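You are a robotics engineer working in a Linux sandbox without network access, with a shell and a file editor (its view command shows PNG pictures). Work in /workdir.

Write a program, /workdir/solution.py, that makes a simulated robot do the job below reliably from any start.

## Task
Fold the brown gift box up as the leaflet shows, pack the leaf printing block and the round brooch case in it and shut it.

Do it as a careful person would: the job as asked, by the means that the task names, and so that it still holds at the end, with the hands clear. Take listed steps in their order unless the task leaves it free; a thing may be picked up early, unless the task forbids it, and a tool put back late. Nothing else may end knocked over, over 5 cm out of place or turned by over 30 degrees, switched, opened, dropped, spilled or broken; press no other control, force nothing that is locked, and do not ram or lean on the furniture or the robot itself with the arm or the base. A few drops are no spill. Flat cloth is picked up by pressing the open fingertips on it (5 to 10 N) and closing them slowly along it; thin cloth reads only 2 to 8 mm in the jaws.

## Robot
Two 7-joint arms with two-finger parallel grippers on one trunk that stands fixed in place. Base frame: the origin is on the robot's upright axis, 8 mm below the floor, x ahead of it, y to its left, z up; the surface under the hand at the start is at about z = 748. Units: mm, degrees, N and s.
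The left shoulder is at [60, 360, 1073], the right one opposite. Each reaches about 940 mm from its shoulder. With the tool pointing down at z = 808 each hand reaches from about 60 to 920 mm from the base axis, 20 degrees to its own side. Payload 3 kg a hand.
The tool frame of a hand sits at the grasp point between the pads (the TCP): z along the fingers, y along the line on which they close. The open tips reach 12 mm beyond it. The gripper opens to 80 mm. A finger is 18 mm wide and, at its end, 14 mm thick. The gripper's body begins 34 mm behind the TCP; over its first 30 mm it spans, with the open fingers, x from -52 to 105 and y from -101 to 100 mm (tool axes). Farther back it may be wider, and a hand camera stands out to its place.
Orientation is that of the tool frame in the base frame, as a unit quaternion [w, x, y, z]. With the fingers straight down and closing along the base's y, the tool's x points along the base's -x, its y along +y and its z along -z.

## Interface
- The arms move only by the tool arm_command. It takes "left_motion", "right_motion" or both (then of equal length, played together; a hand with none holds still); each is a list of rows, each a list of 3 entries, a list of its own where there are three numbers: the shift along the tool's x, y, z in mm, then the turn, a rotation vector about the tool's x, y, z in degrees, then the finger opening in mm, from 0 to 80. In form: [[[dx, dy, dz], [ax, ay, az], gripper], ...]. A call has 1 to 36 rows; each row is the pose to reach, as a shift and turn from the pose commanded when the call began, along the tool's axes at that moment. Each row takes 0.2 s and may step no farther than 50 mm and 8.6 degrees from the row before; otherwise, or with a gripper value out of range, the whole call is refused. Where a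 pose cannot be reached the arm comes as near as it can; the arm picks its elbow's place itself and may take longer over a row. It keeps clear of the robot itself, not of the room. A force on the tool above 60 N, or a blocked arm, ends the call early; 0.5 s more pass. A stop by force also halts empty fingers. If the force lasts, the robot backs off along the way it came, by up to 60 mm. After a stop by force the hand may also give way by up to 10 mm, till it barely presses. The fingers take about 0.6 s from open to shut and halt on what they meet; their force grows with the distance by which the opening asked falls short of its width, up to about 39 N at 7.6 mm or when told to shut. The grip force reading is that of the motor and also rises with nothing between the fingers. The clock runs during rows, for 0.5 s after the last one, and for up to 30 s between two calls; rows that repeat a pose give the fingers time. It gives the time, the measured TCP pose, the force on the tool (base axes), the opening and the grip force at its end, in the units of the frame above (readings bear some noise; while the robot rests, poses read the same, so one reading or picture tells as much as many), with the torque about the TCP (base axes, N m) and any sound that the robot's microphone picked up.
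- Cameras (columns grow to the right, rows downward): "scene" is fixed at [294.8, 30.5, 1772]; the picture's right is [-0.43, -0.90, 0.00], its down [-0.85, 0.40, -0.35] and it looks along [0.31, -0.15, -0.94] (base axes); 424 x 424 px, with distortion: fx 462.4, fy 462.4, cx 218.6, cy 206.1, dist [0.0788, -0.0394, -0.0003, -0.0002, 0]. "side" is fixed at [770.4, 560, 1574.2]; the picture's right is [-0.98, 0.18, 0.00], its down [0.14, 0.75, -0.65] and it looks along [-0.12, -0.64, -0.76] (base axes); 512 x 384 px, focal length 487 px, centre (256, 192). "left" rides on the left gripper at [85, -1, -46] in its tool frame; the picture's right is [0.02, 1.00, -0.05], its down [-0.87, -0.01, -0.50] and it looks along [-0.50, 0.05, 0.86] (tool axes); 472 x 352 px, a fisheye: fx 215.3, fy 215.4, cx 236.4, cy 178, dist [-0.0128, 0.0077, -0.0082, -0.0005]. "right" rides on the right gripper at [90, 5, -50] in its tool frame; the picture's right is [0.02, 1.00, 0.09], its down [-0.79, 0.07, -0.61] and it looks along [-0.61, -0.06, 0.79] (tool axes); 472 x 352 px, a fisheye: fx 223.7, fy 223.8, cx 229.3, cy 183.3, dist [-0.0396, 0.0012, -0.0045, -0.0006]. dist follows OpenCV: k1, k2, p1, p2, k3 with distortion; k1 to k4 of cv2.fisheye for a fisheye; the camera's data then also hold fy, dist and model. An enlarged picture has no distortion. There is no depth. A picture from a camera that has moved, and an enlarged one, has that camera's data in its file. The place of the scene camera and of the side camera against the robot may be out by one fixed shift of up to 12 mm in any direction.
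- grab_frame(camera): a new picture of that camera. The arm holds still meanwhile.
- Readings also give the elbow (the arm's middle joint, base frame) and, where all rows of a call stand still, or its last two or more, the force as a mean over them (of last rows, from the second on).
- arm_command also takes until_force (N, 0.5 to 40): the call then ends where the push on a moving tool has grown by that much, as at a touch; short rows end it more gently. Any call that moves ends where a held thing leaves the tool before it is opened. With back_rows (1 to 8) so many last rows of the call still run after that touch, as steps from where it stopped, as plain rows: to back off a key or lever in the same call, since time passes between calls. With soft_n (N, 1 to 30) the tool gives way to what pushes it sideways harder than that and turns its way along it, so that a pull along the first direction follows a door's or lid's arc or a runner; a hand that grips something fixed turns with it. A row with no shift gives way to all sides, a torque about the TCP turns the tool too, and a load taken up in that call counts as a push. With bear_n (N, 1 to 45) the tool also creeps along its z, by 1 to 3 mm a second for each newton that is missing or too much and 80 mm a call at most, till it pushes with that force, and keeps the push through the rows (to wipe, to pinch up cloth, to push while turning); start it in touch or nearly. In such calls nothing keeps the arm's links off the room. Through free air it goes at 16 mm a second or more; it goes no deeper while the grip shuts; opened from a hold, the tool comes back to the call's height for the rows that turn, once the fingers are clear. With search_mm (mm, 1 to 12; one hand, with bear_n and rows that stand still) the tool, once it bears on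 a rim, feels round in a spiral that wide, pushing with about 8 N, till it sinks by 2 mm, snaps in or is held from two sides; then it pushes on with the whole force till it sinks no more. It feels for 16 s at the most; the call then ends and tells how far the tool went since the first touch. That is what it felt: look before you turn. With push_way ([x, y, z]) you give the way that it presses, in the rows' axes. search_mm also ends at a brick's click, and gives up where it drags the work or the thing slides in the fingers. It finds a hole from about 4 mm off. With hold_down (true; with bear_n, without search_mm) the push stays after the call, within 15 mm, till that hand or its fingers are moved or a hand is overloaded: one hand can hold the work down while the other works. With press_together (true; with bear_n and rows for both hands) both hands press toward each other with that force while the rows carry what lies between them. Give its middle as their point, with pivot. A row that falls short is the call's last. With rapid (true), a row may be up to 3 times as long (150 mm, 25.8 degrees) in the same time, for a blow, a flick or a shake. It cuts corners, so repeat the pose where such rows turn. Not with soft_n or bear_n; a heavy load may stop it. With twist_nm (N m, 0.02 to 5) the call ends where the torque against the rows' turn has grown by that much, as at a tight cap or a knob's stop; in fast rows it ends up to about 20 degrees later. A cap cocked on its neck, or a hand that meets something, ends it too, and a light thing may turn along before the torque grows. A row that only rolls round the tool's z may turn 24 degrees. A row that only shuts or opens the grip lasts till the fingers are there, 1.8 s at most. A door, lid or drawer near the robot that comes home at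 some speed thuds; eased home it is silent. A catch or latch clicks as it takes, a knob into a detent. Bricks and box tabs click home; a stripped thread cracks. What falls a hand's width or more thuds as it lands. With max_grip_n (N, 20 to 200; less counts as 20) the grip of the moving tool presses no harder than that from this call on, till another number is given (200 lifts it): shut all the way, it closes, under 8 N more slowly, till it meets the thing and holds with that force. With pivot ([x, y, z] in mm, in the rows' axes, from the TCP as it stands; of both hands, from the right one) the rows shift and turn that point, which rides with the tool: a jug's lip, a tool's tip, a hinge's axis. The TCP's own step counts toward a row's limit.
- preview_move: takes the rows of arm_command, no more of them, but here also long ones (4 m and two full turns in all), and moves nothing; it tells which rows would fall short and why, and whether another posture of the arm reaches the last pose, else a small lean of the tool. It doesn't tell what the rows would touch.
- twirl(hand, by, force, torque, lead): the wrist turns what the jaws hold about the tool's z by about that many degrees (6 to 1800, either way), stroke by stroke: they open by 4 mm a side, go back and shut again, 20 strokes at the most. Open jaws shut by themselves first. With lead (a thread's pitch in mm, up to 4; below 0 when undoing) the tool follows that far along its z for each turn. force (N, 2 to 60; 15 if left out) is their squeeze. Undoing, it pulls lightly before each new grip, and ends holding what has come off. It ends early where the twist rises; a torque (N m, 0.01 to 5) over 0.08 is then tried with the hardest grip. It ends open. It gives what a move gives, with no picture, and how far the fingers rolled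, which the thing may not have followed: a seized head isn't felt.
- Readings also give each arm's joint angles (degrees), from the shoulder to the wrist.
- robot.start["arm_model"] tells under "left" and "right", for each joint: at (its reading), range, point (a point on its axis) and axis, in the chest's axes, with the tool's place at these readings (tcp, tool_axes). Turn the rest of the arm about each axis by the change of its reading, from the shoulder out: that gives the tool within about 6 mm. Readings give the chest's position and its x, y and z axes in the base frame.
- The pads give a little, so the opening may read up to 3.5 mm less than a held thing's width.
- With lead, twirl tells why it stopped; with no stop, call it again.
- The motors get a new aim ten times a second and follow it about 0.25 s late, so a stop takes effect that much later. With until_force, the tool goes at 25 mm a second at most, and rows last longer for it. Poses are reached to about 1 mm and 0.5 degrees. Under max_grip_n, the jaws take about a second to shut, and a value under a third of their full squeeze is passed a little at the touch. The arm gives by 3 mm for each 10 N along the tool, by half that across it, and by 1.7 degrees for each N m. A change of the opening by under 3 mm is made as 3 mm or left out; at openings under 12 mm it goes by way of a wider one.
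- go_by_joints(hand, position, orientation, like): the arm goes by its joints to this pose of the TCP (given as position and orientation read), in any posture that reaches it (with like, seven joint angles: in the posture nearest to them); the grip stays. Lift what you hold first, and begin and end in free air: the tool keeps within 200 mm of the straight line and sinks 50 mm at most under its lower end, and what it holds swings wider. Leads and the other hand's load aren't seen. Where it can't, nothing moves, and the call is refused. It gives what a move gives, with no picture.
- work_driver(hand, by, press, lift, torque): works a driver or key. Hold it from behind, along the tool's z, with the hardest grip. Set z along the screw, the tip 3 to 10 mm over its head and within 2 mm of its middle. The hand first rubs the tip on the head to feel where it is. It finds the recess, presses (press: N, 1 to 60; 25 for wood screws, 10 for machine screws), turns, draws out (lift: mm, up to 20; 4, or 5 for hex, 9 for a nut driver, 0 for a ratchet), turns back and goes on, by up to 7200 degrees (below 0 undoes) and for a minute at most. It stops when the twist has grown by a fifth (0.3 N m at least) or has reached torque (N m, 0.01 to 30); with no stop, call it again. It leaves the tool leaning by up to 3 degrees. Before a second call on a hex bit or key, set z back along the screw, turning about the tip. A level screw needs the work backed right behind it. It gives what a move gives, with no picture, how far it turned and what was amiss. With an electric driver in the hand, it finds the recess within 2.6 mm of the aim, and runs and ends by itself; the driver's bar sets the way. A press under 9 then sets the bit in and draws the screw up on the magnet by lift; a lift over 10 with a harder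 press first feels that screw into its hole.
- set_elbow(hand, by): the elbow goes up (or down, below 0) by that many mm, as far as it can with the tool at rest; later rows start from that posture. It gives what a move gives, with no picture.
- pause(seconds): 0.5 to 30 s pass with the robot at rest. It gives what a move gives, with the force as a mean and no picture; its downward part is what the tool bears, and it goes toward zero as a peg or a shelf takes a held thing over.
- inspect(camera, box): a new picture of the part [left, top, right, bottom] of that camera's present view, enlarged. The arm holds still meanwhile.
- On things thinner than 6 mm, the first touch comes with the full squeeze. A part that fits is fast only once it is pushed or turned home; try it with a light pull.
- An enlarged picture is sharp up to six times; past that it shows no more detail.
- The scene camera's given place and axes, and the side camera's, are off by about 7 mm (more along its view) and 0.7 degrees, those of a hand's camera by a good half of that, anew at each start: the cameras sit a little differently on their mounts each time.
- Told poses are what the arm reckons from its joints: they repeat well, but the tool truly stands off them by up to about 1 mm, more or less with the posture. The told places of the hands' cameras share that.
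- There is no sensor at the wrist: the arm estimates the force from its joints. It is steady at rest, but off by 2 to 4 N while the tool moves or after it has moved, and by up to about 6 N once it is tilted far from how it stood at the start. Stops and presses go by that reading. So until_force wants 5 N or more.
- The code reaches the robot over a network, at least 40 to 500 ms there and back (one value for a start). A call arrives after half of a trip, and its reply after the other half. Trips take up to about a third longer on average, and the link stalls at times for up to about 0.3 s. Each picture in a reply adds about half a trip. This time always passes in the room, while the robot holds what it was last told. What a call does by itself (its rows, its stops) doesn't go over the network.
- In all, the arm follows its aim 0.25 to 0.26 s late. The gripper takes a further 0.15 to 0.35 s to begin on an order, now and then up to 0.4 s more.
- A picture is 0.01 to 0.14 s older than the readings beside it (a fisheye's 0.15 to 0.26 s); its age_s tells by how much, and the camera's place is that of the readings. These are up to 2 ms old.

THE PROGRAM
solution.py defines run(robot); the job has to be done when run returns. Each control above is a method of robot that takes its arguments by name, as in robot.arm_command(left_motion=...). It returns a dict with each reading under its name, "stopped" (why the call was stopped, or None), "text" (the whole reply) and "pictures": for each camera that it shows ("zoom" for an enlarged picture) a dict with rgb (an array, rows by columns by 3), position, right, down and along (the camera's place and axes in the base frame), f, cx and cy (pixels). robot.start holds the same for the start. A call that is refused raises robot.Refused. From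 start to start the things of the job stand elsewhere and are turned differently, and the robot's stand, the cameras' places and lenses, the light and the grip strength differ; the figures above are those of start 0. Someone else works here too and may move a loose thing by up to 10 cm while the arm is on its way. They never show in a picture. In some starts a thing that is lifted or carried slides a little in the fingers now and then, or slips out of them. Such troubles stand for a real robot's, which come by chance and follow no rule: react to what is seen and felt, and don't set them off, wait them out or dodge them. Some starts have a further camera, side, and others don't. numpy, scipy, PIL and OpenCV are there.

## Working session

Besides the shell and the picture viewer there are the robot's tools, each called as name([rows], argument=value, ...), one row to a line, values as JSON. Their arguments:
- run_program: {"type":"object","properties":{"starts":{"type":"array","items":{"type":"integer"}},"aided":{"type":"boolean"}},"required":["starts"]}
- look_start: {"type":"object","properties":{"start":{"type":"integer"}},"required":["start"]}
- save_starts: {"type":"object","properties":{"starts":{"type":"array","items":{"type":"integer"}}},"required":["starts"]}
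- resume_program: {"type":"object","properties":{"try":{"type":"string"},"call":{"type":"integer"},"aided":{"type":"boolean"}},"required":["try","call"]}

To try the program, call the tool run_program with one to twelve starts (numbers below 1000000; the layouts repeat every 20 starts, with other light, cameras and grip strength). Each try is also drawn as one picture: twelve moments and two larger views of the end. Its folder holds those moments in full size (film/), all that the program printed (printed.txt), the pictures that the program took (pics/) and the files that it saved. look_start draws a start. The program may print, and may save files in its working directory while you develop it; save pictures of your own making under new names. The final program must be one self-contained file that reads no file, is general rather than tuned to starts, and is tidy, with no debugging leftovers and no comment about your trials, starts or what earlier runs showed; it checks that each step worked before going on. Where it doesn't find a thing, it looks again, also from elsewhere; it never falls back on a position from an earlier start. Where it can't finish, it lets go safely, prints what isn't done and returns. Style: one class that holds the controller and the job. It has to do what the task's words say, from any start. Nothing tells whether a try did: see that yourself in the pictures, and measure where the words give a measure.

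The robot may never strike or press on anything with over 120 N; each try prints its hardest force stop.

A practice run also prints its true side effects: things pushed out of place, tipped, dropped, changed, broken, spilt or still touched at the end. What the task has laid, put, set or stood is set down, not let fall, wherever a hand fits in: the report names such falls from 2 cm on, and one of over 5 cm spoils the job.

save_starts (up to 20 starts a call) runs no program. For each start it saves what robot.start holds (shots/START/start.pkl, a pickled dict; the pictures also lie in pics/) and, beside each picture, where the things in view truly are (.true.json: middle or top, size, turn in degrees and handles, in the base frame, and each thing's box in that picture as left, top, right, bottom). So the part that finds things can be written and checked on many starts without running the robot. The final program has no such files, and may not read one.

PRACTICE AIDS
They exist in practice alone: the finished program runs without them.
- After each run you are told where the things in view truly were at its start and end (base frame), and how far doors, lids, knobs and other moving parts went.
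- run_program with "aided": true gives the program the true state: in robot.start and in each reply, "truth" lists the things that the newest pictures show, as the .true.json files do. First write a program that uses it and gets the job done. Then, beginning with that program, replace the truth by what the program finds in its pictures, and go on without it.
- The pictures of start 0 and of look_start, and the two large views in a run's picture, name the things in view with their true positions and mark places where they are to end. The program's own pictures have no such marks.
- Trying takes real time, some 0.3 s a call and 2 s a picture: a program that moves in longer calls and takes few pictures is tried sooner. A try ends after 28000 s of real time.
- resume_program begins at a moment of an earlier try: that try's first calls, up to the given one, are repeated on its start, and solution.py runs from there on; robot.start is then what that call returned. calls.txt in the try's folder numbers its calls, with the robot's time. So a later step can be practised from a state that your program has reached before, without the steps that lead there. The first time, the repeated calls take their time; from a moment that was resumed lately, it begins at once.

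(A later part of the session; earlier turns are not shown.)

run_program(starts=[20,21,22,25], aided=true)

```text
start 20: the program ran to its end; ended at 20 s after 16 calls; force stops 0; side effects: none; picture: runs/031_start20/film.png
truly, at the start (base frame, mm): brown gift box middle [540.0, -99.0, 749.0], turned 165.0 degrees; leaf printing block middle [658.0, 158.0, 769.0], turned -32.0 degrees; brown gift box inside top [540.0, -100.0, 751.0], turned 165.0 degrees; round brooch case middle [561.0, 231.0, 768.0], turned 146.0 degrees; brown gift box back wall middle [512.0, -201.0, 749.0], turned to -0.0 degrees (shut 90.0, open 0.0); brown gift box right back ear middle [415.0, -174.0, 749.0], turned to 0.0 degrees (shut 90.0, open 0.0); brown gift box left back ear middle [609.0, -228.0, 749.0], turned to 0.0 degrees (shut 90.0, open 0.0); brown gift box lid middle [485.0, -298.0, 749.0], turned to 0.0 degrees (shut 90.0, open 0.0); brown gift box right side middle [443.0, -72.0, 749.0], turned to -0.0 degrees (shut 90.0, open 0.0); brown gift box left side middle [638.0, -126.0, 749.0], turned to -0.0 degrees (shut 90.0, open 0.0); brown gift box right lid wing middle [396.0, -277.0, 749.0], turned to 0.0 degrees (shut 90.0, open 0.0); brown gift box left lid wing middle [572.0, -326.0, 749.0], turned to 0.0 degrees (shut 90.0, open 0.0); brown gift box front wall middle [568.0, 4.0, 749.0], turned to -0.0 degrees (shut 90.0, open 0.0); goods board middle [618.0, 183.0, 754.0], turned -122.0 degrees; brown gift box right front ear middle [471.0, 32.0, 749.0], turned to -0.0 degrees (shut 90.0, open 0.0); brown gift box left front ear middle [666.0, -22.0, 749.0], turned to -0.0 degrees (shut 90.0, open 0.0)
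truly, at the end (base frame, mm): brown gift box middle [534.0, -123.0, 749.0], turned 170.0 degrees; leaf printing block middle [658.0, 158.0, 769.0], turned -32.0 degrees; brown gift box inside top [534.0, -124.0, 751.0], turned 170.0 degrees; round brooch case middle [561.0, 231.0, 768.0], turned 146.0 degrees; brown gift box back wall middle [515.0, -227.0, 749.0], turned to -0.0 degrees (shut 90.0, open 0.0); brown gift box left back ear middle [615.0, -245.0, 749.0], turned to 0.0 degrees (shut 90.0, open 0.0); brown gift box left side middle [633.0, -141.0, 749.0], turned to 0.0 degrees (shut 90.0, open 0.0); brown gift box right back ear middle [416.0, -209.0, 749.0], turned to 0.0 degrees (shut 90.0, open 0.0); brown gift box right side middle [434.0, -105.0, 749.0], turned to 0.0 degrees (shut 90.0, open 0.0); brown gift box lid middle [497.0, -327.0, 749.0], turned to 0.0 degrees (shut 90.0, open 0.0); brown gift box left lid wing middle [586.0, -346.0, 749.0], turned to 0.0 degrees (shut 90.0, open 0.0); brown gift box front wall middle [553.0, -18.0, 749.0], turned to 0.0 degrees (shut 90.0, open 0.0); brown gift box right lid wing middle [407.0, -314.0, 749.0], turned to 0.0 degrees (shut 90.0, open 0.0); brown gift box left front ear middle [652.0, -35.0, 749.0], turned to 0.0 degrees (shut 90.0, open 0.0); brown gift box wall top middle [557.0, 9.0, 749.0], turned to -0.0 degrees (shut 90.0, open 0.0); brown gift box right front ear middle [453.0, 1.0, 749.0], turned to 0.0 degrees (shut 90.0, open 0.0)
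truly, parts that move: brown gift box back wall turns from 90 (shut) to 0 (open) degrees: -0 at the start, -0 to -0 on the way, -0 at the end; brown gift box right back ear turns from 90 (shut) to 0 (open) degrees: 0 at the start, 0 to 0 on the way, 0 at the end; brown gift box left back ear turns from 90 (shut) to 0 (open) degrees: 0 at the start, 0 to 0 on the way, 0 at the end; brown gift box lid turns from 90 (shut) to 0 (open) degrees: 0 at the start, 0 to 0 on the way, 0 at the end; brown gift box right side turns from 90 (shut) to 0 (open) degrees: -0 at the start, -0 to -0 on the way, 0 at the end; brown gift box left side turns from 90 (shut) to 0 (open) degrees: -0 at the start, -0 to -0 on the way, 0 at the end; brown gift box right lid wing turns from 90 (shut) to 0 (open) degrees: 0 at the start, 0 to 0 on the way, 0 at the end; brown gift box left lid wing turns from 90 (shut) to 0 (open) degrees: 0 at the start, 0 to 0 on the way, 0 at the end
F 8.5 z -0.6 err [5.8 4.3 0. ] 5.2 [153.0, 163.0, 3.0]

start 21: the program ran to its end; ended at 20 s after 16 calls; force stops 0; side effects: none; picture: runs/031_start21/film.png
truly, at the start (base frame, mm): brown gift box middle [411.0, -136.0, 740.0], turned -167.0 degrees; leaf printing block middle [510.0, 138.0, 760.0], turned -120.0 degrees; brown gift box inside top [411.0, -137.0, 741.0], turned -167.0 degrees; round brooch case middle [453.0, 234.0, 759.0], turned -54.0 degrees; brown gift box left back ear middle [532.0, -217.0, 740.0], turned to 0.0 degrees (shut 90.0, open 0.0); brown gift box left side middle [510.0, -114.0, 740.0], turned to -0.0 degrees (shut 90.0, open 0.0); brown gift box back wall middle [434.0, -239.0, 740.0], turned to -0.0 degrees (shut 90.0, open 0.0); goods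 board middle [495.0, 176.0, 745.0], turned -155.0 degrees; brown gift box left lid wing middle [545.0, -321.0, 740.0], turned to 0.0 degrees (shut 90.0, open 0.0); brown gift box lid middle [456.0, -338.0, 740.0], turned to 0.0 degrees (shut 90.0, open 0.0); brown gift box left front ear middle [486.0, -9.0, 740.0], turned to -0.0 degrees (shut 90.0, open 0.0); brown gift box right back ear middle [335.0, -261.0, 740.0], turned to 0.0 degrees (shut 90.0, open 0.0); brown gift box right side middle [312.0, -158.0, 740.0], turned to -0.0 degrees (shut 90.0, open 0.0); brown gift box front wall middle [388.0, -32.0, 740.0], turned to -0.0 degrees (shut 90.0, open 0.0); brown gift box wall top middle [382.0, -5.0, 740.0], turned to -0.0 degrees (shut 90.0, open 0.0); brown gift box right lid wing middle [368.0, -361.0, 740.0], turned to 0.0 degrees (shut 90.0, open 0.0)
truly, at the end (base frame, mm): brown gift box middle [423.0, -162.0, 740.0], turned -177.0 degrees; leaf printing block middle [510.0, 138.0, 760.0], turned -120.0 degrees; brown gift box inside top [423.0, -164.0, 741.0], turned -177.0 degrees; round brooch case middle [453.0, 234.0, 759.0], turned -54.0 degrees; brown gift box back wall middle [429.0, -268.0, 740.0], turned to -0.0 degrees (shut 90.0, open 0.0); brown gift box left back ear middle [530.0, -262.0, 740.0], turned to 0.0 degrees (shut 90.0, open 0.0); brown gift box left side middle [524.0, -156.0, 740.0], turned to 0.0 degrees (shut 90.0, open 0.0); brown gift box right back ear middle [328.0, -273.0, 740.0], turned to 0.0 degrees (shut 90.0, open 0.0); brown gift box lid middle [435.0, -369.0, 740.0], turned to 0.0 degrees (shut 90.0, open 0.0); brown gift box right side middle [322.0, -168.0, 740.0], turned to 0.0 degrees (shut 90.0,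 open 0.0); brown gift box left lid wing middle [526.0, -367.0, 740.0], turned to 0.0 degrees (shut 90.0, open 0.0); brown gift box front wall middle [417.0, -56.0, 740.0], turned to 0.0 degrees (shut 90.0, open 0.0); brown gift box right lid wing middle [344.0, -377.0, 740.0], turned to 0.0 degrees (shut 90.0, open 0.0); brown gift box left front ear middle [518.0, -49.0, 740.0], turned to 0.0 degrees (shut 90.0, open 0.0); brown gift box wall top middle [416.0, -28.0, 740.0], turned to -0.0 degrees (shut 90.0, open 0.0); brown gift box right front ear middle [316.0, -60.0, 740.0], turned to 0.0 degrees (shut 90.0, open 0.0)
truly, parts that move: brown gift box left back ear turns from 90 (shut) to 0 (open) degrees: 0 at the start, 0 to 0 on the way, 0 at the end; brown gift box left side turns from 90 (shut) to 0 (open) degrees: -0 at the start, -0 to -0 on the way, 0 at the end; brown gift box back wall turns from 90 (shut) to 0 (open) degrees: -0 at the start, -0 to -0 on the way, -0 at the end; brown gift box left lid wing turns from 90 (shut) to 0 (open) degrees: 0 at the start, 0 to 0 on the way, 0 at the end; brown gift box lid turns from 90 (shut) to 0 (open) degrees: 0 at the start, 0 to 0 on the way, 0 at the end; brown gift box left front ear turns from 90 (shut) to 0 (open) degrees: -0 at the start, -0 to -0 on the way, 0 at the end; brown gift box right back ear turns from 90 (shut) to 0 (open) degrees: 0 at the start, 0 to 0 on the way, 0 at the end; brown gift box right side turns from 90 (shut) to 0 (open) degrees: -0 at the start, -0 to -0 on the way, 0 at the end
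F 10.2 z -0.1 err [-0.1  2.5  0. ] 0.3 [153.0, 163.0, 3.0]

start 22: the program ran to its end; ended at 25 s after 16 calls; force stops 0; side effects: none; picture: runs/031_start22/film.png
truly, at the start (base frame, mm): brown gift box middle [464.0, -36.0, 741.0], turned -168.0 degrees; leaf printing block middle [513.0, 226.0, 760.0], turned 87.0 degrees; brown gift box inside top [464.0, -37.0, 743.0], turned -168.0 degrees; round brooch case middle [414.0, 262.0, 761.0], turned 90.0 degrees; gift box leaflet middle [762.0, -48.0, 872.0], turned -79.0 degrees; goods board middle [455.0, 244.0, 746.0], turned -98.0 degrees; brown gift box left lid wing middle [595.0, -223.0, 741.0], turned to 0.0 degrees (shut 90.0, open 0.0); brown gift box left back ear middle [584.0, -119.0, 741.0], turned to 0.0 degrees (shut 90.0, open 0.0); brown gift box inner wall middle [431.0, 122.0, 741.0], turned to 0.0 degrees (shut 90.0, open 0.0); brown gift box lid middle [506.0, -239.0, 741.0], turned to 0.0 degrees (shut 90.0, open 0.0); brown gift box left side middle [563.0, -15.0, 741.0], turned to -0.0 degrees (shut 90.0, open 0.0); brown gift box back wall middle [485.0, -140.0, 741.0], turned to -0.0 degrees (shut 90.0, open 0.0); brown gift box wall top middle [436.0, 96.0, 741.0], turned to -0.0 degrees (shut 90.0, open 0.0); brown gift box front wall middle [442.0, 68.0, 741.0], turned to -0.0 degrees (shut 90.0, open 0.0); brown gift box lid flap middle [525.0, -333.0, 741.0], turned to 0.0 degrees (shut 90.0, open 0.0); brown gift box left front ear middle [541.0, 90.0, 741.0], turned to -0.0 degrees (shut 90.0, open 0.0)
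truly, at the end (base frame, mm): brown gift box middle [470.0, -57.0, 741.0], turned -173.0 degrees; leaf printing block middle [513.0, 226.0, 760.0], turned 87.0 degrees; brown gift box inside top [470.0, -58.0, 743.0], turned -173.0 degrees; round brooch case middle [414.0, 262.0, 761.0], turned 90.0 degrees; brown gift box back wall middle [482.0, -162.0, 741.0], turned to -0.0 degrees (shut 90.0, open 0.0); brown gift box left back ear middle [583.0, -149.0, 741.0], turned to 0.0 degrees (shut 90.0, open 0.0); brown gift box left side middle [570.0, -44.0, 741.0], turned to 0.0 degrees (shut 90.0, open 0.0); brown gift box right back ear middle [382.0, -174.0, 741.0], turned to 0.0 degrees (shut 90.0, open 0.0); brown gift box lid middle [495.0, -262.0, 741.0], turned to 0.0 degrees (shut 90.0, open 0.0); brown gift box right side middle [369.0, -69.0, 741.0], turned to 0.0 degrees (shut 90.0, open 0.0); brown gift box left lid wing middle [585.0, -254.0, 741.0], turned to 0.0 degrees (shut 90.0, open 0.0); brown gift box right lid wing middle [405.0, -276.0, 741.0], turned to 0.0 degrees (shut 90.0, open 0.0); brown gift box front wall middle [457.0, 49.0, 741.0], turned to 0.0 degrees (shut 90.0, open 0.0); brown gift box left front ear middle [557.0, 62.0, 741.0], turned to 0.0 degrees (shut 90.0, open 0.0); gift box leaflet middle [762.0, -48.0, 872.0], turned -79.0 degrees; brown gift box wall top middle [453.0, 77.0, 741.0], turned to -0.0 degrees (shut 90.0, open 0.0)
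truly, parts that move: brown gift box left lid wing turns from 90 (shut) to 0 (open) degrees: 0 at the start, 0 to 0 on the way, 0 at the end; brown gift box left back ear turns from 90 (shut) to 0 (open) degrees: 0 at the start, 0 to 0 on the way, 0 at the end; brown gift box inner wall turns from 90 (shut) to 0 (open) degrees: 0 at the start, 0 to 0 on the way, 0 at the end; brown gift box lid turns from 90 (shut) to 0 (open) degrees: 0 at the start, 0 to 0 on the way, 0 at the end; brown gift box left side turns from 90 (shut) to 0 (open) degrees: -0 at the start, -0 to -0 on the way, 0 at the end; brown gift box back wall turns from 90 (shut) to 0 (open) degrees: -0 at the start, -0 to -0 on the way, -0 at the end; brown gift box wall top turns from 90 (shut) to 0 (open) degrees: -0 at the start, -0 to -0 on the way, -0 at the end; brown gift box front wall turns from 90 (shut) to 0 (open) degrees: -0 at the start, -0 to -0 on the way, 0 at the end
F 9.3 z -0.5 err [-6.1  7.7  0. ] 5.1 [153.0, 163.0, 3.0]

start 25: the program ran to its end; ended at 24 s after 16 calls; force stops 0; side effects: none; picture: runs/031_start25/film.png
truly, at the start (base frame, mm): brown gift box middle [494.0, -148.0, 742.0], turned 124.0 degrees; leaf printing block middle [610.0, 148.0, 760.0], turned 98.0 degrees; brown gift box inside top [493.0, -149.0, 744.0], turned 124.0 degrees; round brooch case middle [571.0, 251.0, 761.0], turned 47.0 degrees; goods board middle [599.0, 183.0, 746.0], turned -148.0 degrees; brown gift box left side middle [550.0, -232.0, 742.0], turned to -0.0 degrees (shut 90.0, open 0.0); brown gift box back wall middle [406.0, -207.0, 742.0], turned to -0.0 degrees (shut 90.0, open 0.0); brown gift box front wall middle [583.0, -89.0, 742.0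], turned to -0.0 degrees (shut 90.0, open 0.0); brown gift box left back ear middle [462.0, -291.0, 742.0], turned to 0.0 degrees (shut 90.0, open 0.0); brown gift box right side middle [438.0, -64.0, 742.0], turned to -0.0 degrees (shut 90.0, open 0.0); brown gift box left front ear middle [640.0, -172.0, 742.0], turned to -0.0 degrees (shut 90.0, open 0.0); brown gift box wall top middle [606.0, -73.0, 742.0], turned to -0.0 degrees (shut 90.0, open 0.0); brown gift box right back ear middle [350.0, -123.0, 742.0], turned to 0.0 degrees (shut 90.0, open 0.0); brown gift box right front ear middle [528.0, -4.0, 742.0], turned to -0.0 degrees (shut 90.0, open 0.0); brown gift box inner wall middle [629.0, -58.0, 742.0], turned to 0.0 degrees (shut 90.0, open 0.0); brown gift box lid middle [322.0, -263.0, 742.0], turned to 0.0 degrees (shut 90.0, open 0.0)
truly, at the end (base frame, mm): brown gift box middle [494.0, -165.0, 742.0], turned 128.0 degrees; leaf printing block middle [610.0, 148.0, 760.0], turned 98.0 degrees; brown gift box inside top [493.0, -166.0, 744.0], turned 128.0 degrees; round brooch case middle [571.0, 251.0, 761.0], turned 47.0 degrees; brown gift box back wall middle [410.0, -231.0, 742.0], turned to -0.0 degrees (shut 90.0, open 0.0); brown gift box left back ear middle [472.0, -310.0, 742.0], turned to 0.0 degrees (shut 90.0, open 0.0); brown gift box left side middle [556.0, -245.0, 742.0], turned to 0.0 degrees (shut 90.0, open 0.0); brown gift box right back ear middle [348.0, -150.0, 742.0], turned to 0.0 degrees (shut 90.0, open 0.0); brown gift box right side middle [432.0, -85.0, 742.0], turned to 0.0 degrees (shut 90.0, open 0.0); brown gift box lid middle [330.0, -293.0, 742.0], turned to 0.0 degrees (shut 90.0, open 0.0); brown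 gift box front wall middle [578.0, -100.0, 742.0], turned to 0.0 degrees (shut 90.0, open 0.0); brown gift box left lid wing middle [384.0, -366.0, 742.0], turned to 0.0 degrees (shut 90.0, open 0.0); brown gift box left front ear middle [641.0, -179.0, 742.0], turned to 0.0 degrees (shut 90.0, open 0.0); brown gift box wall top middle [600.0, -83.0, 742.0], turned to -0.0 degrees (shut 90.0, open 0.0); brown gift box right lid wing middle [272.0, -223.0, 742.0], turned to 0.0 degrees (shut 90.0, open 0.0); brown gift box right front ear middle [517.0, -20.0, 742.0], turned to 0.0 degrees (shut 90.0, open 0.0)
truly, parts that move: brown gift box left side turns from 90 (shut) to 0 (open) degrees: -0 at the start, -0 to -0 on the way, 0 at the end; brown gift box back wall turns from 90 (shut) to 0 (open) degrees: -0 at the start, -0 to -0 on the way, -0 at the end; brown gift box front wall turns from 90 (shut) to 0 (open) degrees: -0 at the start, -0 to -0 on the way, 0 at the end; brown gift box left back ear turns from 90 (shut) to 0 (open) degrees: 0 at the start, 0 to 0 on the way, 0 at the end; brown gift box right side turns from 90 (shut) to 0 (open) degrees: -0 at the start, -0 to -0 on the way, 0 at the end; brown gift box left front ear turns from 90 (shut) to 0 (open) degrees: -0 at the start, -0 to -0 on the way, 0 at the end; brown gift box wall top turns from 90 (shut) to 0 (open) degrees: -0 at the start, -0 to -0 on the way, -0 at the end; brown gift box right back ear turns from 90 (shut) to 0 (open) degrees: 0 at the start, 0 to 0 on the way, 0 at the end
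F 8.6 z -0.4 err [7.7 3.3 0. ] 6.1 [153.0, 163.0, 3.0]
```

```bash
cd /workdir && ls && ls dev runs | head -100 && cat dev/lib.py && cat dev/job.py
```

```text
__pycache__
dev
pics
runs
shots
solution.py
start0
v
dev:
cam.py
e1.py
e10.py
e11.py
e2.py
e3.py
e4.py
e5.py
e6.py
e7.py
e8.py
e9.py
job.py
job_v1.py
last.sh
lib.py
mk.sh
mont.py

runs:
003_start8
004_start0
005_start0
006_start0
007_start0
008_start4
009_start4
010_start4
011_start4
012_start4
013_start4
014_start4
015_start4
016_start4
017_start4
018_start4
019_start4
020_start4
021_start4
022_start4
023_start4
024_start4
025_start4
026_start4
027_start4
028_start4
029_start4
030_start4
031_start20
031_start21
031_start22
031_start25
import numpy as np, cv2, json, pickle, time, re
from scipy.spatial.transform import Rotation as Rot
np.set_printoptions(precision=1, suppress=True, linewidth=200)
A=lambda *a: np.array(a,float)
def rot(axis,deg):
    axis=np.asarray(axis,float); return Rot.from_rotvec(axis/np.linalg.norm(axis)*np.radians(deg)).as_matrix()
X,Y,Z=np.eye(3)
DOWN=np.diag([-1.,1,-1])
def q2R(q): return Rot.from_quat([q[1],q[2],q[3],q[0]]).as_matrix()
def ang(Ra,Rb): return np.degrees(Rot.from_matrix(Ra.T@Rb).magnitude())
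HANDS=('left','right')
class Ctl:
    def __init__(s,robot):
        s.robot=robot; s.r=robot.start; s.T={}; s.n=0
        s.p={};s.R={};s.g={}
        for h in HANDS:
            s.sync(h); s.g[h]=float(np.clip(s.r[h+'_width'],0,80))
            if s.r[h+'_finger_force']>5 or s.g[h]<1: s.g[h]=0.
        s.note(s.r)
    def note(s,r):
        if 'left_position' in r: s.r=r
        for t in r.get('truth') or []: s.T[t['name'].replace('brown gift box ','')]=t
        s.fresh=[t['name'].replace('brown gift box ','') for t in r.get('truth') or []]
        return r
    def sync(s,h):
        s.p[h]=np.array(s.r[h+'_position'],float); s.R[h]=q2R(s.r[h+'_orientation'])
    def pos(s,h): return np.array(s.r[h+'_position'],float)
    def F(s,h): return np.array(s.r[h+'_wrist_force'],float)
    def send(s,paths,**kw):
        n=max(len(v) for v in paths.values())
        paths={h:P+[P[-1]]*(n-len(P)) for h,P in paths.items()}
        while n:
            a={}; m=min(n,36)
            for h,P in paths.items():
                a[h+'_motion']=[[ (s.R[h].T@(p-s.p[h])).round(3).tolist(), np.degrees(Rot.from_matrix(s.R[h].T@R).as_rotvec()).round(3).tolist(), float(g)] for p,R,g in P[:m]]
                s.p[h],s.R[h],s.g[h]=P[m-1]
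            r=s.note(s.robot.arm_command(**a,**kw)); s.n+=1
            if r['stopped'] and 'held thing left' in r['stopped']:
                m=int(re.search(r'row (\d+)',r['stopped']).group(1))
                print('  slip',s.n,m)
                for h in HANDS:
                    paths.setdefault(h,[(s.p[h],s.R[h],s.g[h])]*n); s.sync(h)
                paths={h:s.interp(h,[P[m-1]],40,8)+P[m:] for h,P in paths.items()}
                n=max(len(v) for v in paths.values())
                paths={h:[P[0]]*(n-len(P))+P for h,P in paths.items()}
                continue
            bad=False
            for h in paths:
                if r['stopped'] or np.linalg.norm(s.pos(h)-s.p[h])>30 or ang(q2R(r[h+'_orientation']),s.R[h])>5:
                    if not kw: raise SystemError(f"{s.n} {h} {r['stopped']} {s.pos(h)-s.p[h]} {ang(q2R(r[h+'_orientation']),s.R[h]):.1f} {s.extra()}")
                    s.sync(h); bad=True
            if s.extra(): print('  >>',s.n,s.extra())
            if bad: break
            paths={h:P[m:] for h,P in paths.items()}; n-=m
        return r
    def extra(s):
        return ' | '.join(l for l in s.r['text'].split('\n') if not l.startswith(('left_','right_','chest','time_s','left joints','right joints')) and 'as much as was asked' not in l)
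    def interp(s,h,keys,v=30,w=6):
        p,R,g=s.p[h],s.R[h],s.g[h]; out=[]
        for k in keys:
            p1=p if k[0] is None else np.asarray(k[0],float); R1=R if len(k)<2 or k[1] is None else k[1]; g1=g if len(k)<3 or k[2] is None else k[2]
            rv=Rot.from_matrix(R.T@R1).as_rotvec()
            n=max(1,int(np.ceil(max(np.linalg.norm(p1-p)/v,np.degrees(np.linalg.norm(rv))/w))))
            for i in range(1,n+1): out.append((p+(p1-p)*i/n,R@Rot.from_rotvec(rv*i/n).as_matrix(),g1))
            p,R,g=p1,R1,g1
        return out
    def go(s,h,p=None,R=None,g=None,v=30,w=6,**kw): return s.send({h:s.interp(h,[(p,R,g)],v,w)},**kw)
    def path(s,h,keys,v=30,w=6,**kw): return s.send({h:s.interp(h,keys,v,w)},**kw)
    def pic(s,cam,name=None,box=None):
        r=s.robot.grab_frame(camera=cam) if box is None else s.robot.inspect(camera=cam,box=[int(b) for b in box])
        s.note(r); s.n+=1
        p=r['pictures'][cam if box is None else 'zoom']
        if name: cv2.imwrite(name+'.png',p['rgb'][:,:,::-1])
        return p
    def zoom(s,cam,pt,rad,name):
        c=CAMS[cam]; d=np.asarray(pt)-c['position']; z=d@c['along']
        u=c['cx']+c['f']*(d@c['right'])/z; v=c['cy']+c['f']*(d@c['down'])/z; r=rad*c['f']/z
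        H,W=c['rgb'].shape[:2]
        return s.pic(cam,name,[max(0,u-r*W/H),max(0,v-r),min(W,u+r*W/H),min(H,v+r)])
    def angles(s):
        b=s.T['brown gift box']
        return f"box {b['centre']} {b['yaw']} t{b['tilt']} "+' '.join(f"{k.replace('left ','L').replace('right ','R')}={s.T[k]['now']:.0f}" for k in sorted(s.fresh) if 'now' in s.T[k])
    def st(s,h,tag=''):
        print(s.n,tag,h,'t',s.r['time_s'],'pos',s.pos(h),'err',s.pos(h)-s.p[h],'F',s.F(h),'w',s.r[h+'_width'],s.r[h+'_finger_force'])
CAMS={}
def boxframe(c):
    b=c.T['brown gift box']; Rb=rot(Z,b['yaw']-180); o=A(b['centre'][0],b['centre'][1],b['foot_top_z'][0])
    return o,Rb
def now(c,k): return c.T[k]['now'] if k in c.fresh else None
def bx(c): b=c.T['brown gift box']; return (b['centre'],b['yaw'],b['tilt'])
sind=lambda a: np.sin(np.radians(a)); cosd=lambda a: np.cos(np.radians(a))
TIP=12.3
OWN={'left':1,'right':-1}
def tool(yaw,lx=0,ly=0): return rot(Y,lx)@rot(X,-ly)@rot(Z,yaw)@DOWN
class Job(Ctl):
    def __init__(s,robot,z0=None,resume=None):
        super().__init__(robot); CAMS.update(robot.start['pictures'])
        s.z0=z0 or boxframe(s)[0][2]+.3; s.saved={}
        if resume:
            import glob; s.saved=pickle.load(open(glob.glob(f'/workdir/runs/{resume[0]:03d}_*/state.pkl')[0],'rb')); s.n=resume[1]
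            s.p,s.R,s.g,s.z0=pickle.loads(s.saved[s.n])
        s.look()
    def look(s):
        s.o,s.Rb=boxframe(s); s.o[2]=s.z0
        P=[];Q=[]
        for k,q in (('front wall',(0,81.5)),('back wall',(0,-81.5)),('left side',(76.5,0)),('right side',(-76.5,0))):
            if k in s.fresh: P.append(s.T[k]['pivot'][:2]);Q.append(q)
        if len(P)>=3:
            P=np.array(P+[s.o[:2]]);Q=np.array(Q+[(0,0)]); p=(P-P.mean(0))@A(1,0)+1j*((P-P.mean(0))@A(0,1)); q=(Q-Q.mean(0))@A(1,0)+1j*((Q-Q.mean(0))@A(0,1))
            s.Rb=rot(Z,np.degrees(np.angle((p*q.conj()).sum()))); s.o[:2]=P.mean(0)-s.Rb[:2,:2]@Q.mean(0)
    def B(s,*p): return s.o+s.Rb@A(*p)
    def key(s,P,R,g,q=(0,0,TIP)): return (s.B(*(np.asarray(P,float)-R@A(*q))),s.Rb@R,g)
    def log(s,t,h=None):
        print(s.n,t,f"{s.r['time_s']:.0f}s",'' if h is None else f"{s.Rb.T@(s.pos(h)-s.o)} F{s.Rb.T@s.F(h)} w{s.r[h+'_width']}",s.short())
    def short(s):
        b=s.T['brown gift box']; ab={'left side':'Ls','right side':'Rs','left front ear':'Lfe','right front ear':'Rfe','left back ear':'Lbe','right back ear':'Rbe','front wall':'fw','wall top':'wt','inner wall':'iw','back wall':'bw','lid':'lid','left lid wing':'Lw','right lid wing':'Rw','lid flap':'fl'}
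        if not hasattr(s,'last'): s.last={}
        out=[]
        for k,a in ab.items():
            if k in s.fresh and abs(s.T[k]['now']-s.last.get(k,0))>=1: out.append(f"{a}={s.T[k]['now']:.0f}"); s.last[k]=s.T[k]['now']
        bb=f"[{b['centre'][0]:.0f},{b['centre'][1]:.0f},{b['centre'][2]:.0f},{b['yaw']:.0f},t{b['tilt']}]"
        if bb!=s.last.get('b'): out.append(bb); s.last['b']=bb
        return ' '.join(out)
    def up(s,h,z=110):
        p=s.p[h].copy(); p[2]=max(p[2],s.z0+z); return (p,)
    def travel(s,h,key,z=110,v=45):
        p=key[0].copy(); p[2]=max(p[2],s.z0+z)
        def split(R,p):
            zt=R[:,2]; ax=np.cross(-Z,zt); L=Rot.from_rotvec(ax/max(np.linalg.norm(ax),1e-9)*np.arccos(np.clip(-zt[2],-1,1)))
            M=L.as_matrix().T@R@DOWN; yaw=np.degrees(np.arctan2(M[1,0],M[0,0]))
            mid=np.degrees(np.arctan2(p[1]-360*OWN[h],p[0]-60))-45*OWN[h]
            return L.as_rotvec(),(yaw-mid+180)%360-180+mid
        p0=s.up(h,z)[0]; l0,y0=split(s.R[h],p0); l1,y1=split(key[1],p)
        n=max(1,int(np.ceil(max(np.linalg.norm(p-p0)/v,np.hypot(y1-y0,np.degrees(np.linalg.norm(l1-l0)))/8.))))
        mids=[(p0+(p-p0)*t,Rot.from_rotvec(l0+(l1-l0)*t).as_matrix()@rot(Z,y0+(y1-y0)*t)@DOWN,key[2]) for t in np.arange(1,n+1)/n]
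        rows=s.interp(h,[(p0,)]+mids+[(key[0]+A(0,0,8),),key],v,8.5)
        s.send({h:rows})
    def park(s,h): s.travel(h,s.key((0,OWN[h]*330,150),tool(-90*OWN[h],0,15*OWN[h]),s.g[h]))
    def hold(s,h,y,x=0,g=80,lean=15,press=12,z=110):
        R=tool(-90*OWN[h],0,lean*OWN[h]); q=(9,0,TIP)
        s.travel(h,s.key((x,y,8),R,g,q),z); s.path(h,[s.key((x,y,3-press),R,g,q)],v=4)
    def lift_side(s,h,side,y,H=76.5,L=49.5,lean=15):
        R=tool(-90*OWN[h],2.5*side,lean*OWN[h]); q=(9,40*np.sign(R[0,1])*side,TIP)
        def K(a,pre,dz=0):
            r=L-pre
            return s.key((side*(H+r*cosd(a)+.9*sind(a)),y,1.5+r*sind(a)-.9*cosd(a)+dz),R,80,q)
        s.travel(h,K(0,-6,4)); s.path(h,[K(0,-6,-1),K(0,4.5,-1)],v=2.5); s.log('edge',h)
        s.path(h,[K(a,4.5+a/55) for a in range(4,57,4)]); s.log('lifted',h)
        s.path(h,[K(50,-8),K(40,-15)],v=8); s.log('rest')
    def over_side(s,h,side,y,a0=24,top=136,hold=14,H=76.5,L=49.5,d=11,lean=15):
        R=tool(-90*OWN[h],0,lean*OWN[h]); g=40; q=(9,g/2*np.sign(R[0,1])*side,TIP)
        def K(a,pre=0):
            if a<=90: return s.key((side*(H+L*cosd(a)+1.5*sind(a)-pre),y,1.5+L*sind(a)-1.5*cosd(a)-d),R,g,q)
            r=L-d
            return s.key((side*(H+r*cosd(a)+1.5*sind(a)),y,1.5+r*sind(a)-1.5*cosd(a)),R,g,q)
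        s.travel(h,K(a0,-8))
        s.path(h,[K(a,2*np.clip((90-a)/30,0,1)) for a in np.linspace(a0,top,18)]); s.log('over',h)
        s.wait(hold)
        s.path(h,[K(a) for a in np.linspace(top,65,6)]); s.log('rest')
    def roll_margin(s,h,p,yaw):
        az=np.degrees(np.arctan2(p[1]-360*OWN[h],p[0]-60)); yb=np.degrees(np.arctan2(s.Rb[1,0],s.Rb[0,0]))
        return 164-abs(OWN[h]*(yaw+yb-az)+45)
    def ear(s,h,side,top=150,hold=6):
        e=OWN[h]; sg=side*e; H=A(side*77.5,e*78.3,31)
        y0=max((-270,-90,90,270),key=lambda y:min(s.roll_margin(h,s.B(*H),y+sg*a) for a in (25,top+5)))
        def K(a,g,out=0):
            return s.key(H+rot(Z,sg*a)@A(side*out,e*41,0),tool(y0+sg*max(a+5,25)),g)
        s.travel(h,K(0,36,5))
        s.path(h,[K(0,13,5)]*3+[K(0,13)]); s.log('in',h)
        s.path(h,[K(a,5) for a in np.linspace(5,top,20)],w=8.5); s.log('turned',h)
        s.wait(hold)
        s.path(h,[K(a,5) for a in np.linspace(top,85,9)]+[K(85,30)]*2,w=8.5); s.log('rest',h)
    def wait(s,t): s.note(s.robot.pause(seconds=t)); s.n+=1; s.save()
    def save(s):
        s.saved[s.n]=pickle.dumps((s.p,s.R,s.g,s.z0)); pickle.dump(s.saved,open('state.pkl','wb'))
    def send(s,*a,**k):
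        r=super().send(*a,**k); s.save(); return r
    def lift_end(s,h,hinge,edge,top=60,pre=4.5,grow=1/55,step=4):
        e=OWN[h]; R=tool(0,0,0); q=(0,-14*e,TIP); L=abs(edge-hinge)
        def K(a,pre,dz=0):
            r=L-pre
            return s.key((0,hinge+e*(r*cosd(a)+.9*sind(a)),1.5+r*sind(a)-.9*cosd(a)+dz),R,0,q)
        s.travel(h,K(0,-6,4)); s.path(h,[K(0,-6,-1.5),K(0,pre,-1.5)],v=2.5); s.log('edge',h)
        s.path(h,[K(a,pre+a*grow) for a in range(step,top+1,step)]); s.log('lifted',h)
    def front(s,h='left'):
        D=lambda a:A(0,cosd(a),sind(a)); N=lambda a:D(a-90)
        def inner(th,dr,d): return A(0,81.5,1.5)+49*D(th)+7*D((th+dr)/2)+d*D(dr)+1.5*N(dr)
        def KA(P,L,g,outer=True): return s.key(P,tool(0,0,L),g,(0,-g/2-14*outer,TIP))
        def KB(P,L,g): return s.key(P,tool(0,0,L),g,(0,g/2,TIP))
        e=inner(0,60,46.5)
        s.path(h,[KA(e+A(0,12,-4),2.5,0),KA(A(0,192,25),5,0),KA(A(0,192,10),15,0)],v=8); s.log('rest',h)
        for ks in ([(5,35,36,20,0),(14,55,36,25,0),(25,80,38,30,10)],[(34,100,40,33,25),(43,122,42,35,40)],[(50,138,44,37,48),(56,150,48,37,48)]):
            out=[]
            for th,dr,d,L,g in ks:
                P=inner(th,dr,d)
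                if dr<90-L: P=inner(th,dr,46.5)-10*D(90-L)
                out.append(KA(P,L,g))
            s.path(h,out,v=6); s.log('push',h)
        for k in ((A(0,98,40),33,47),(A(0,83,40),22,47),(A(0,83,40),10,42),(A(0,83,34),0,30),(A(0,83,16),0,28)):
            s.path(h,[KB(*k)],v=5,w=3); s.log('roll',h)
        s.pic('side','a',[100,50,400,300])
        for g in (18,12,8):
            s.path(h,[KB(A(0,83,16),0,max(g,10))[:2]+(g,)]*3,v=2); s.log('pinch',h); print(s.r[h+'_finger_force'])
    def over_flap(s,h='right',top=170,hold=14,L=40,d=9):
        R=tool(90,0,-15); q=(-9,0,TIP)
        def K(a,pre=0):
            if a<=90: return s.key((0,-(283.7+L*cosd(a)+1.5*sind(a)-pre),max(6.5,1.5+L*sind(a)-1.5*cosd(a)-d)),R,30,q)
            r=L-d
            return s.key((0,-(283.7+r*cosd(a)+1.5*sind(a)),1.5+r*sind(a)-1.5*cosd(a)),R,30,q)
        s.travel(h,K(20,-14))
        s.path(h,[K(a,2*np.clip((90-a)/30,0,1)) for a in np.linspace(20,top,22)]); s.log('over',h)
        s.wait(hold)
        s.path(h,[K(a) for a in np.linspace(top,top*.45,7)]); s.log('rest')
    def hold_top(s,h='left',lean=25,press=11,g=50):
        R=tool(-90,0,lean)
        s.travel(h,s.key((0,83,57),R,g,(1,0,TIP))); s.path(h,[s.key((0,83,52-press),R,g,(1,0,TIP))],v=4); s.log('top',h)
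    def back(s,h='right'):
        D=lambda a:A(0,-cosd(a),sind(a)); N=lambda a:D(a-90); H=A(0,-283.7,1.5)
        s.hold('left',-145,g=70,lean=10); s.look()
        s.lift_end(h,-283.7,-323.7,top=60,pre=3.5)
        def K(a,pre): return s.key(H+40*D(a)+1.5*N(a)+A(0,pre,0)-10*D(90-a*.45),tool(0,0,-a*.45),36,(0,-18,TIP))
        s.path(h,[(s.p[h]+s.Rb@A(0,-10,12),),s.key((0,-335,40),tool(0,0,-10),36,(0,-18,TIP)),K(25,-8)],v=8); s.log('rest',h)
        s.path(h,[K(a,2) for a in range(25,63,4)]); s.log('lifted',h)
        s.path(h,[s.key(H+22*D(62)+1.5*N(62),tool(0,0,-28),g,(0,-g/2,TIP)) for g in (36,28,20,12,3)]+[(None,None,0)]*3,v=4); s.log('pinch',h)
        def P(b):
            f=62+b*28/90
            return s.key(A(0,-81.5,1.5)+(202.2+b/60)*D(b)+22*D(f),tool(0,0,f-90),0)
        s.hold_top()
        s.path(h,[P(b) for b in np.linspace(3,90,25)]); s.log('up',h)
        s.pic('side','a',[100,30,400,280])
        s.path(h,[P(b) for b in np.linspace(87,-.5,25)]); s.log('down',h)
        s.path('left',[s.key(A(0,-81.5,0)+rot(X,a)@A(0,166,52),tool(-90,0,25),80,(1,0,TIP)) for a in range(0,34,2)]); s.log('let')
        s.hold('left',-145,g=70,lean=10,z=170); s.log('held','left')
        s.path(h,[(None,None,70)]*3)
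    def carry(s,x,y,yaw,h='left'):
        s.path(h,[s.key((0,78,25),tool(0),30)]+[(None,None,6)]*4)
        s.o[:2]=x,y; s.Rb=rot(Z,yaw)
        s.path(h,[s.key((0,78,26),tool(0),6)],v=15,w=4); s.path(h,[(None,None,40)]*3); s.log('carried',h)
    def stand(s,h='right'):
        D=lambda a:A(0,-cosd(a),sind(a)); N=lambda a:D(a-90)
        def K(bw,dr,d,L): return s.key(A(0,-81.5,1.5)+49*D(bw)+d*D(dr)+1.5*N(dr),tool(90,0,-L),60,(-9,0,TIP))
        def E(dr,r,t,L): return s.key(A(0,-81.5,1.5)+r*D(dr),tool(90,0,-L),60,(-9,0,TIP-t))
        s.travel(h,E(2,222,0,18)); s.log('rest')
        s.path(h,[E(*k) for k in ((2,202,0,18),(10,201,10,29),(20,200,17,42),(32,200,25,56))],v=4,w=3); s.log('raise',h)
        s.path(h,[K(*k) for k in [(40,45,130,58),(52,72,125,58),(54,74,45,56),(72,95,47,48),(90,115,50,40),(90,125,50,34)]],v=6,w=4); s.log('push',h)
        s.wait(15)
        s.path(h,[K(*k) for k in [(72,95,47,48),(54,74,45,56),(52,72,125,58),(40,45,130,58),(35,35,200,50)]],v=10,w=4); s.log('stands',h)
    def shut(s,h='right'):
        def KB(y,z,L,g=80): return s.key((0,y,z),tool(0,0,-L),g,(0,-g/2,TIP))
        def KL(y,z): return s.key((0,y,z),tool(-90,0,40),50,(-9,0,TIP))
        s.travel(h,KB(-390,15,20))
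        for ks in ([(-325,15,20),(-261,15,37)],[(-184,15,54)],[(-120,28,58)],[(-83,41,58)]):
            s.path(h,[KB(*k) for k in ks],v=8,w=4); s.log('push',h)
        for L in (50,40,28):
            s.path(h,[KB(-83,41,L)],v=4,w=2); s.log('roll',h)
        s.path('left',[KL(105,66),KL(105,82)],v=8); s.log('off')
        s.path('left',[KL(85,82),KL(64,78)],v=3); s.log('in','left')
        s.pic('side','a',[100,30,400,280])
        s.send({'left':[KL(64+3*t,78-11*t) for t in np.linspace(.2,1,5)],h:[KB(-83,41,28-6*t) for t in np.linspace(.2,1,5)]}); s.log('down','left')
        s.send({'left':[KL(67+4*t,67) for t in np.linspace(.2,1,5)],h:[KB(-83,41,22-8*t) for t in np.linspace(.2,1,5)]}); s.log('down',h)
        s.path('left',[KL(100,70)],v=6); s.log('off')
        for L in (10,7,5):
            s.path(h,[KB(-83,41,L)],v=4,w=1); s.log('roll',h)
```

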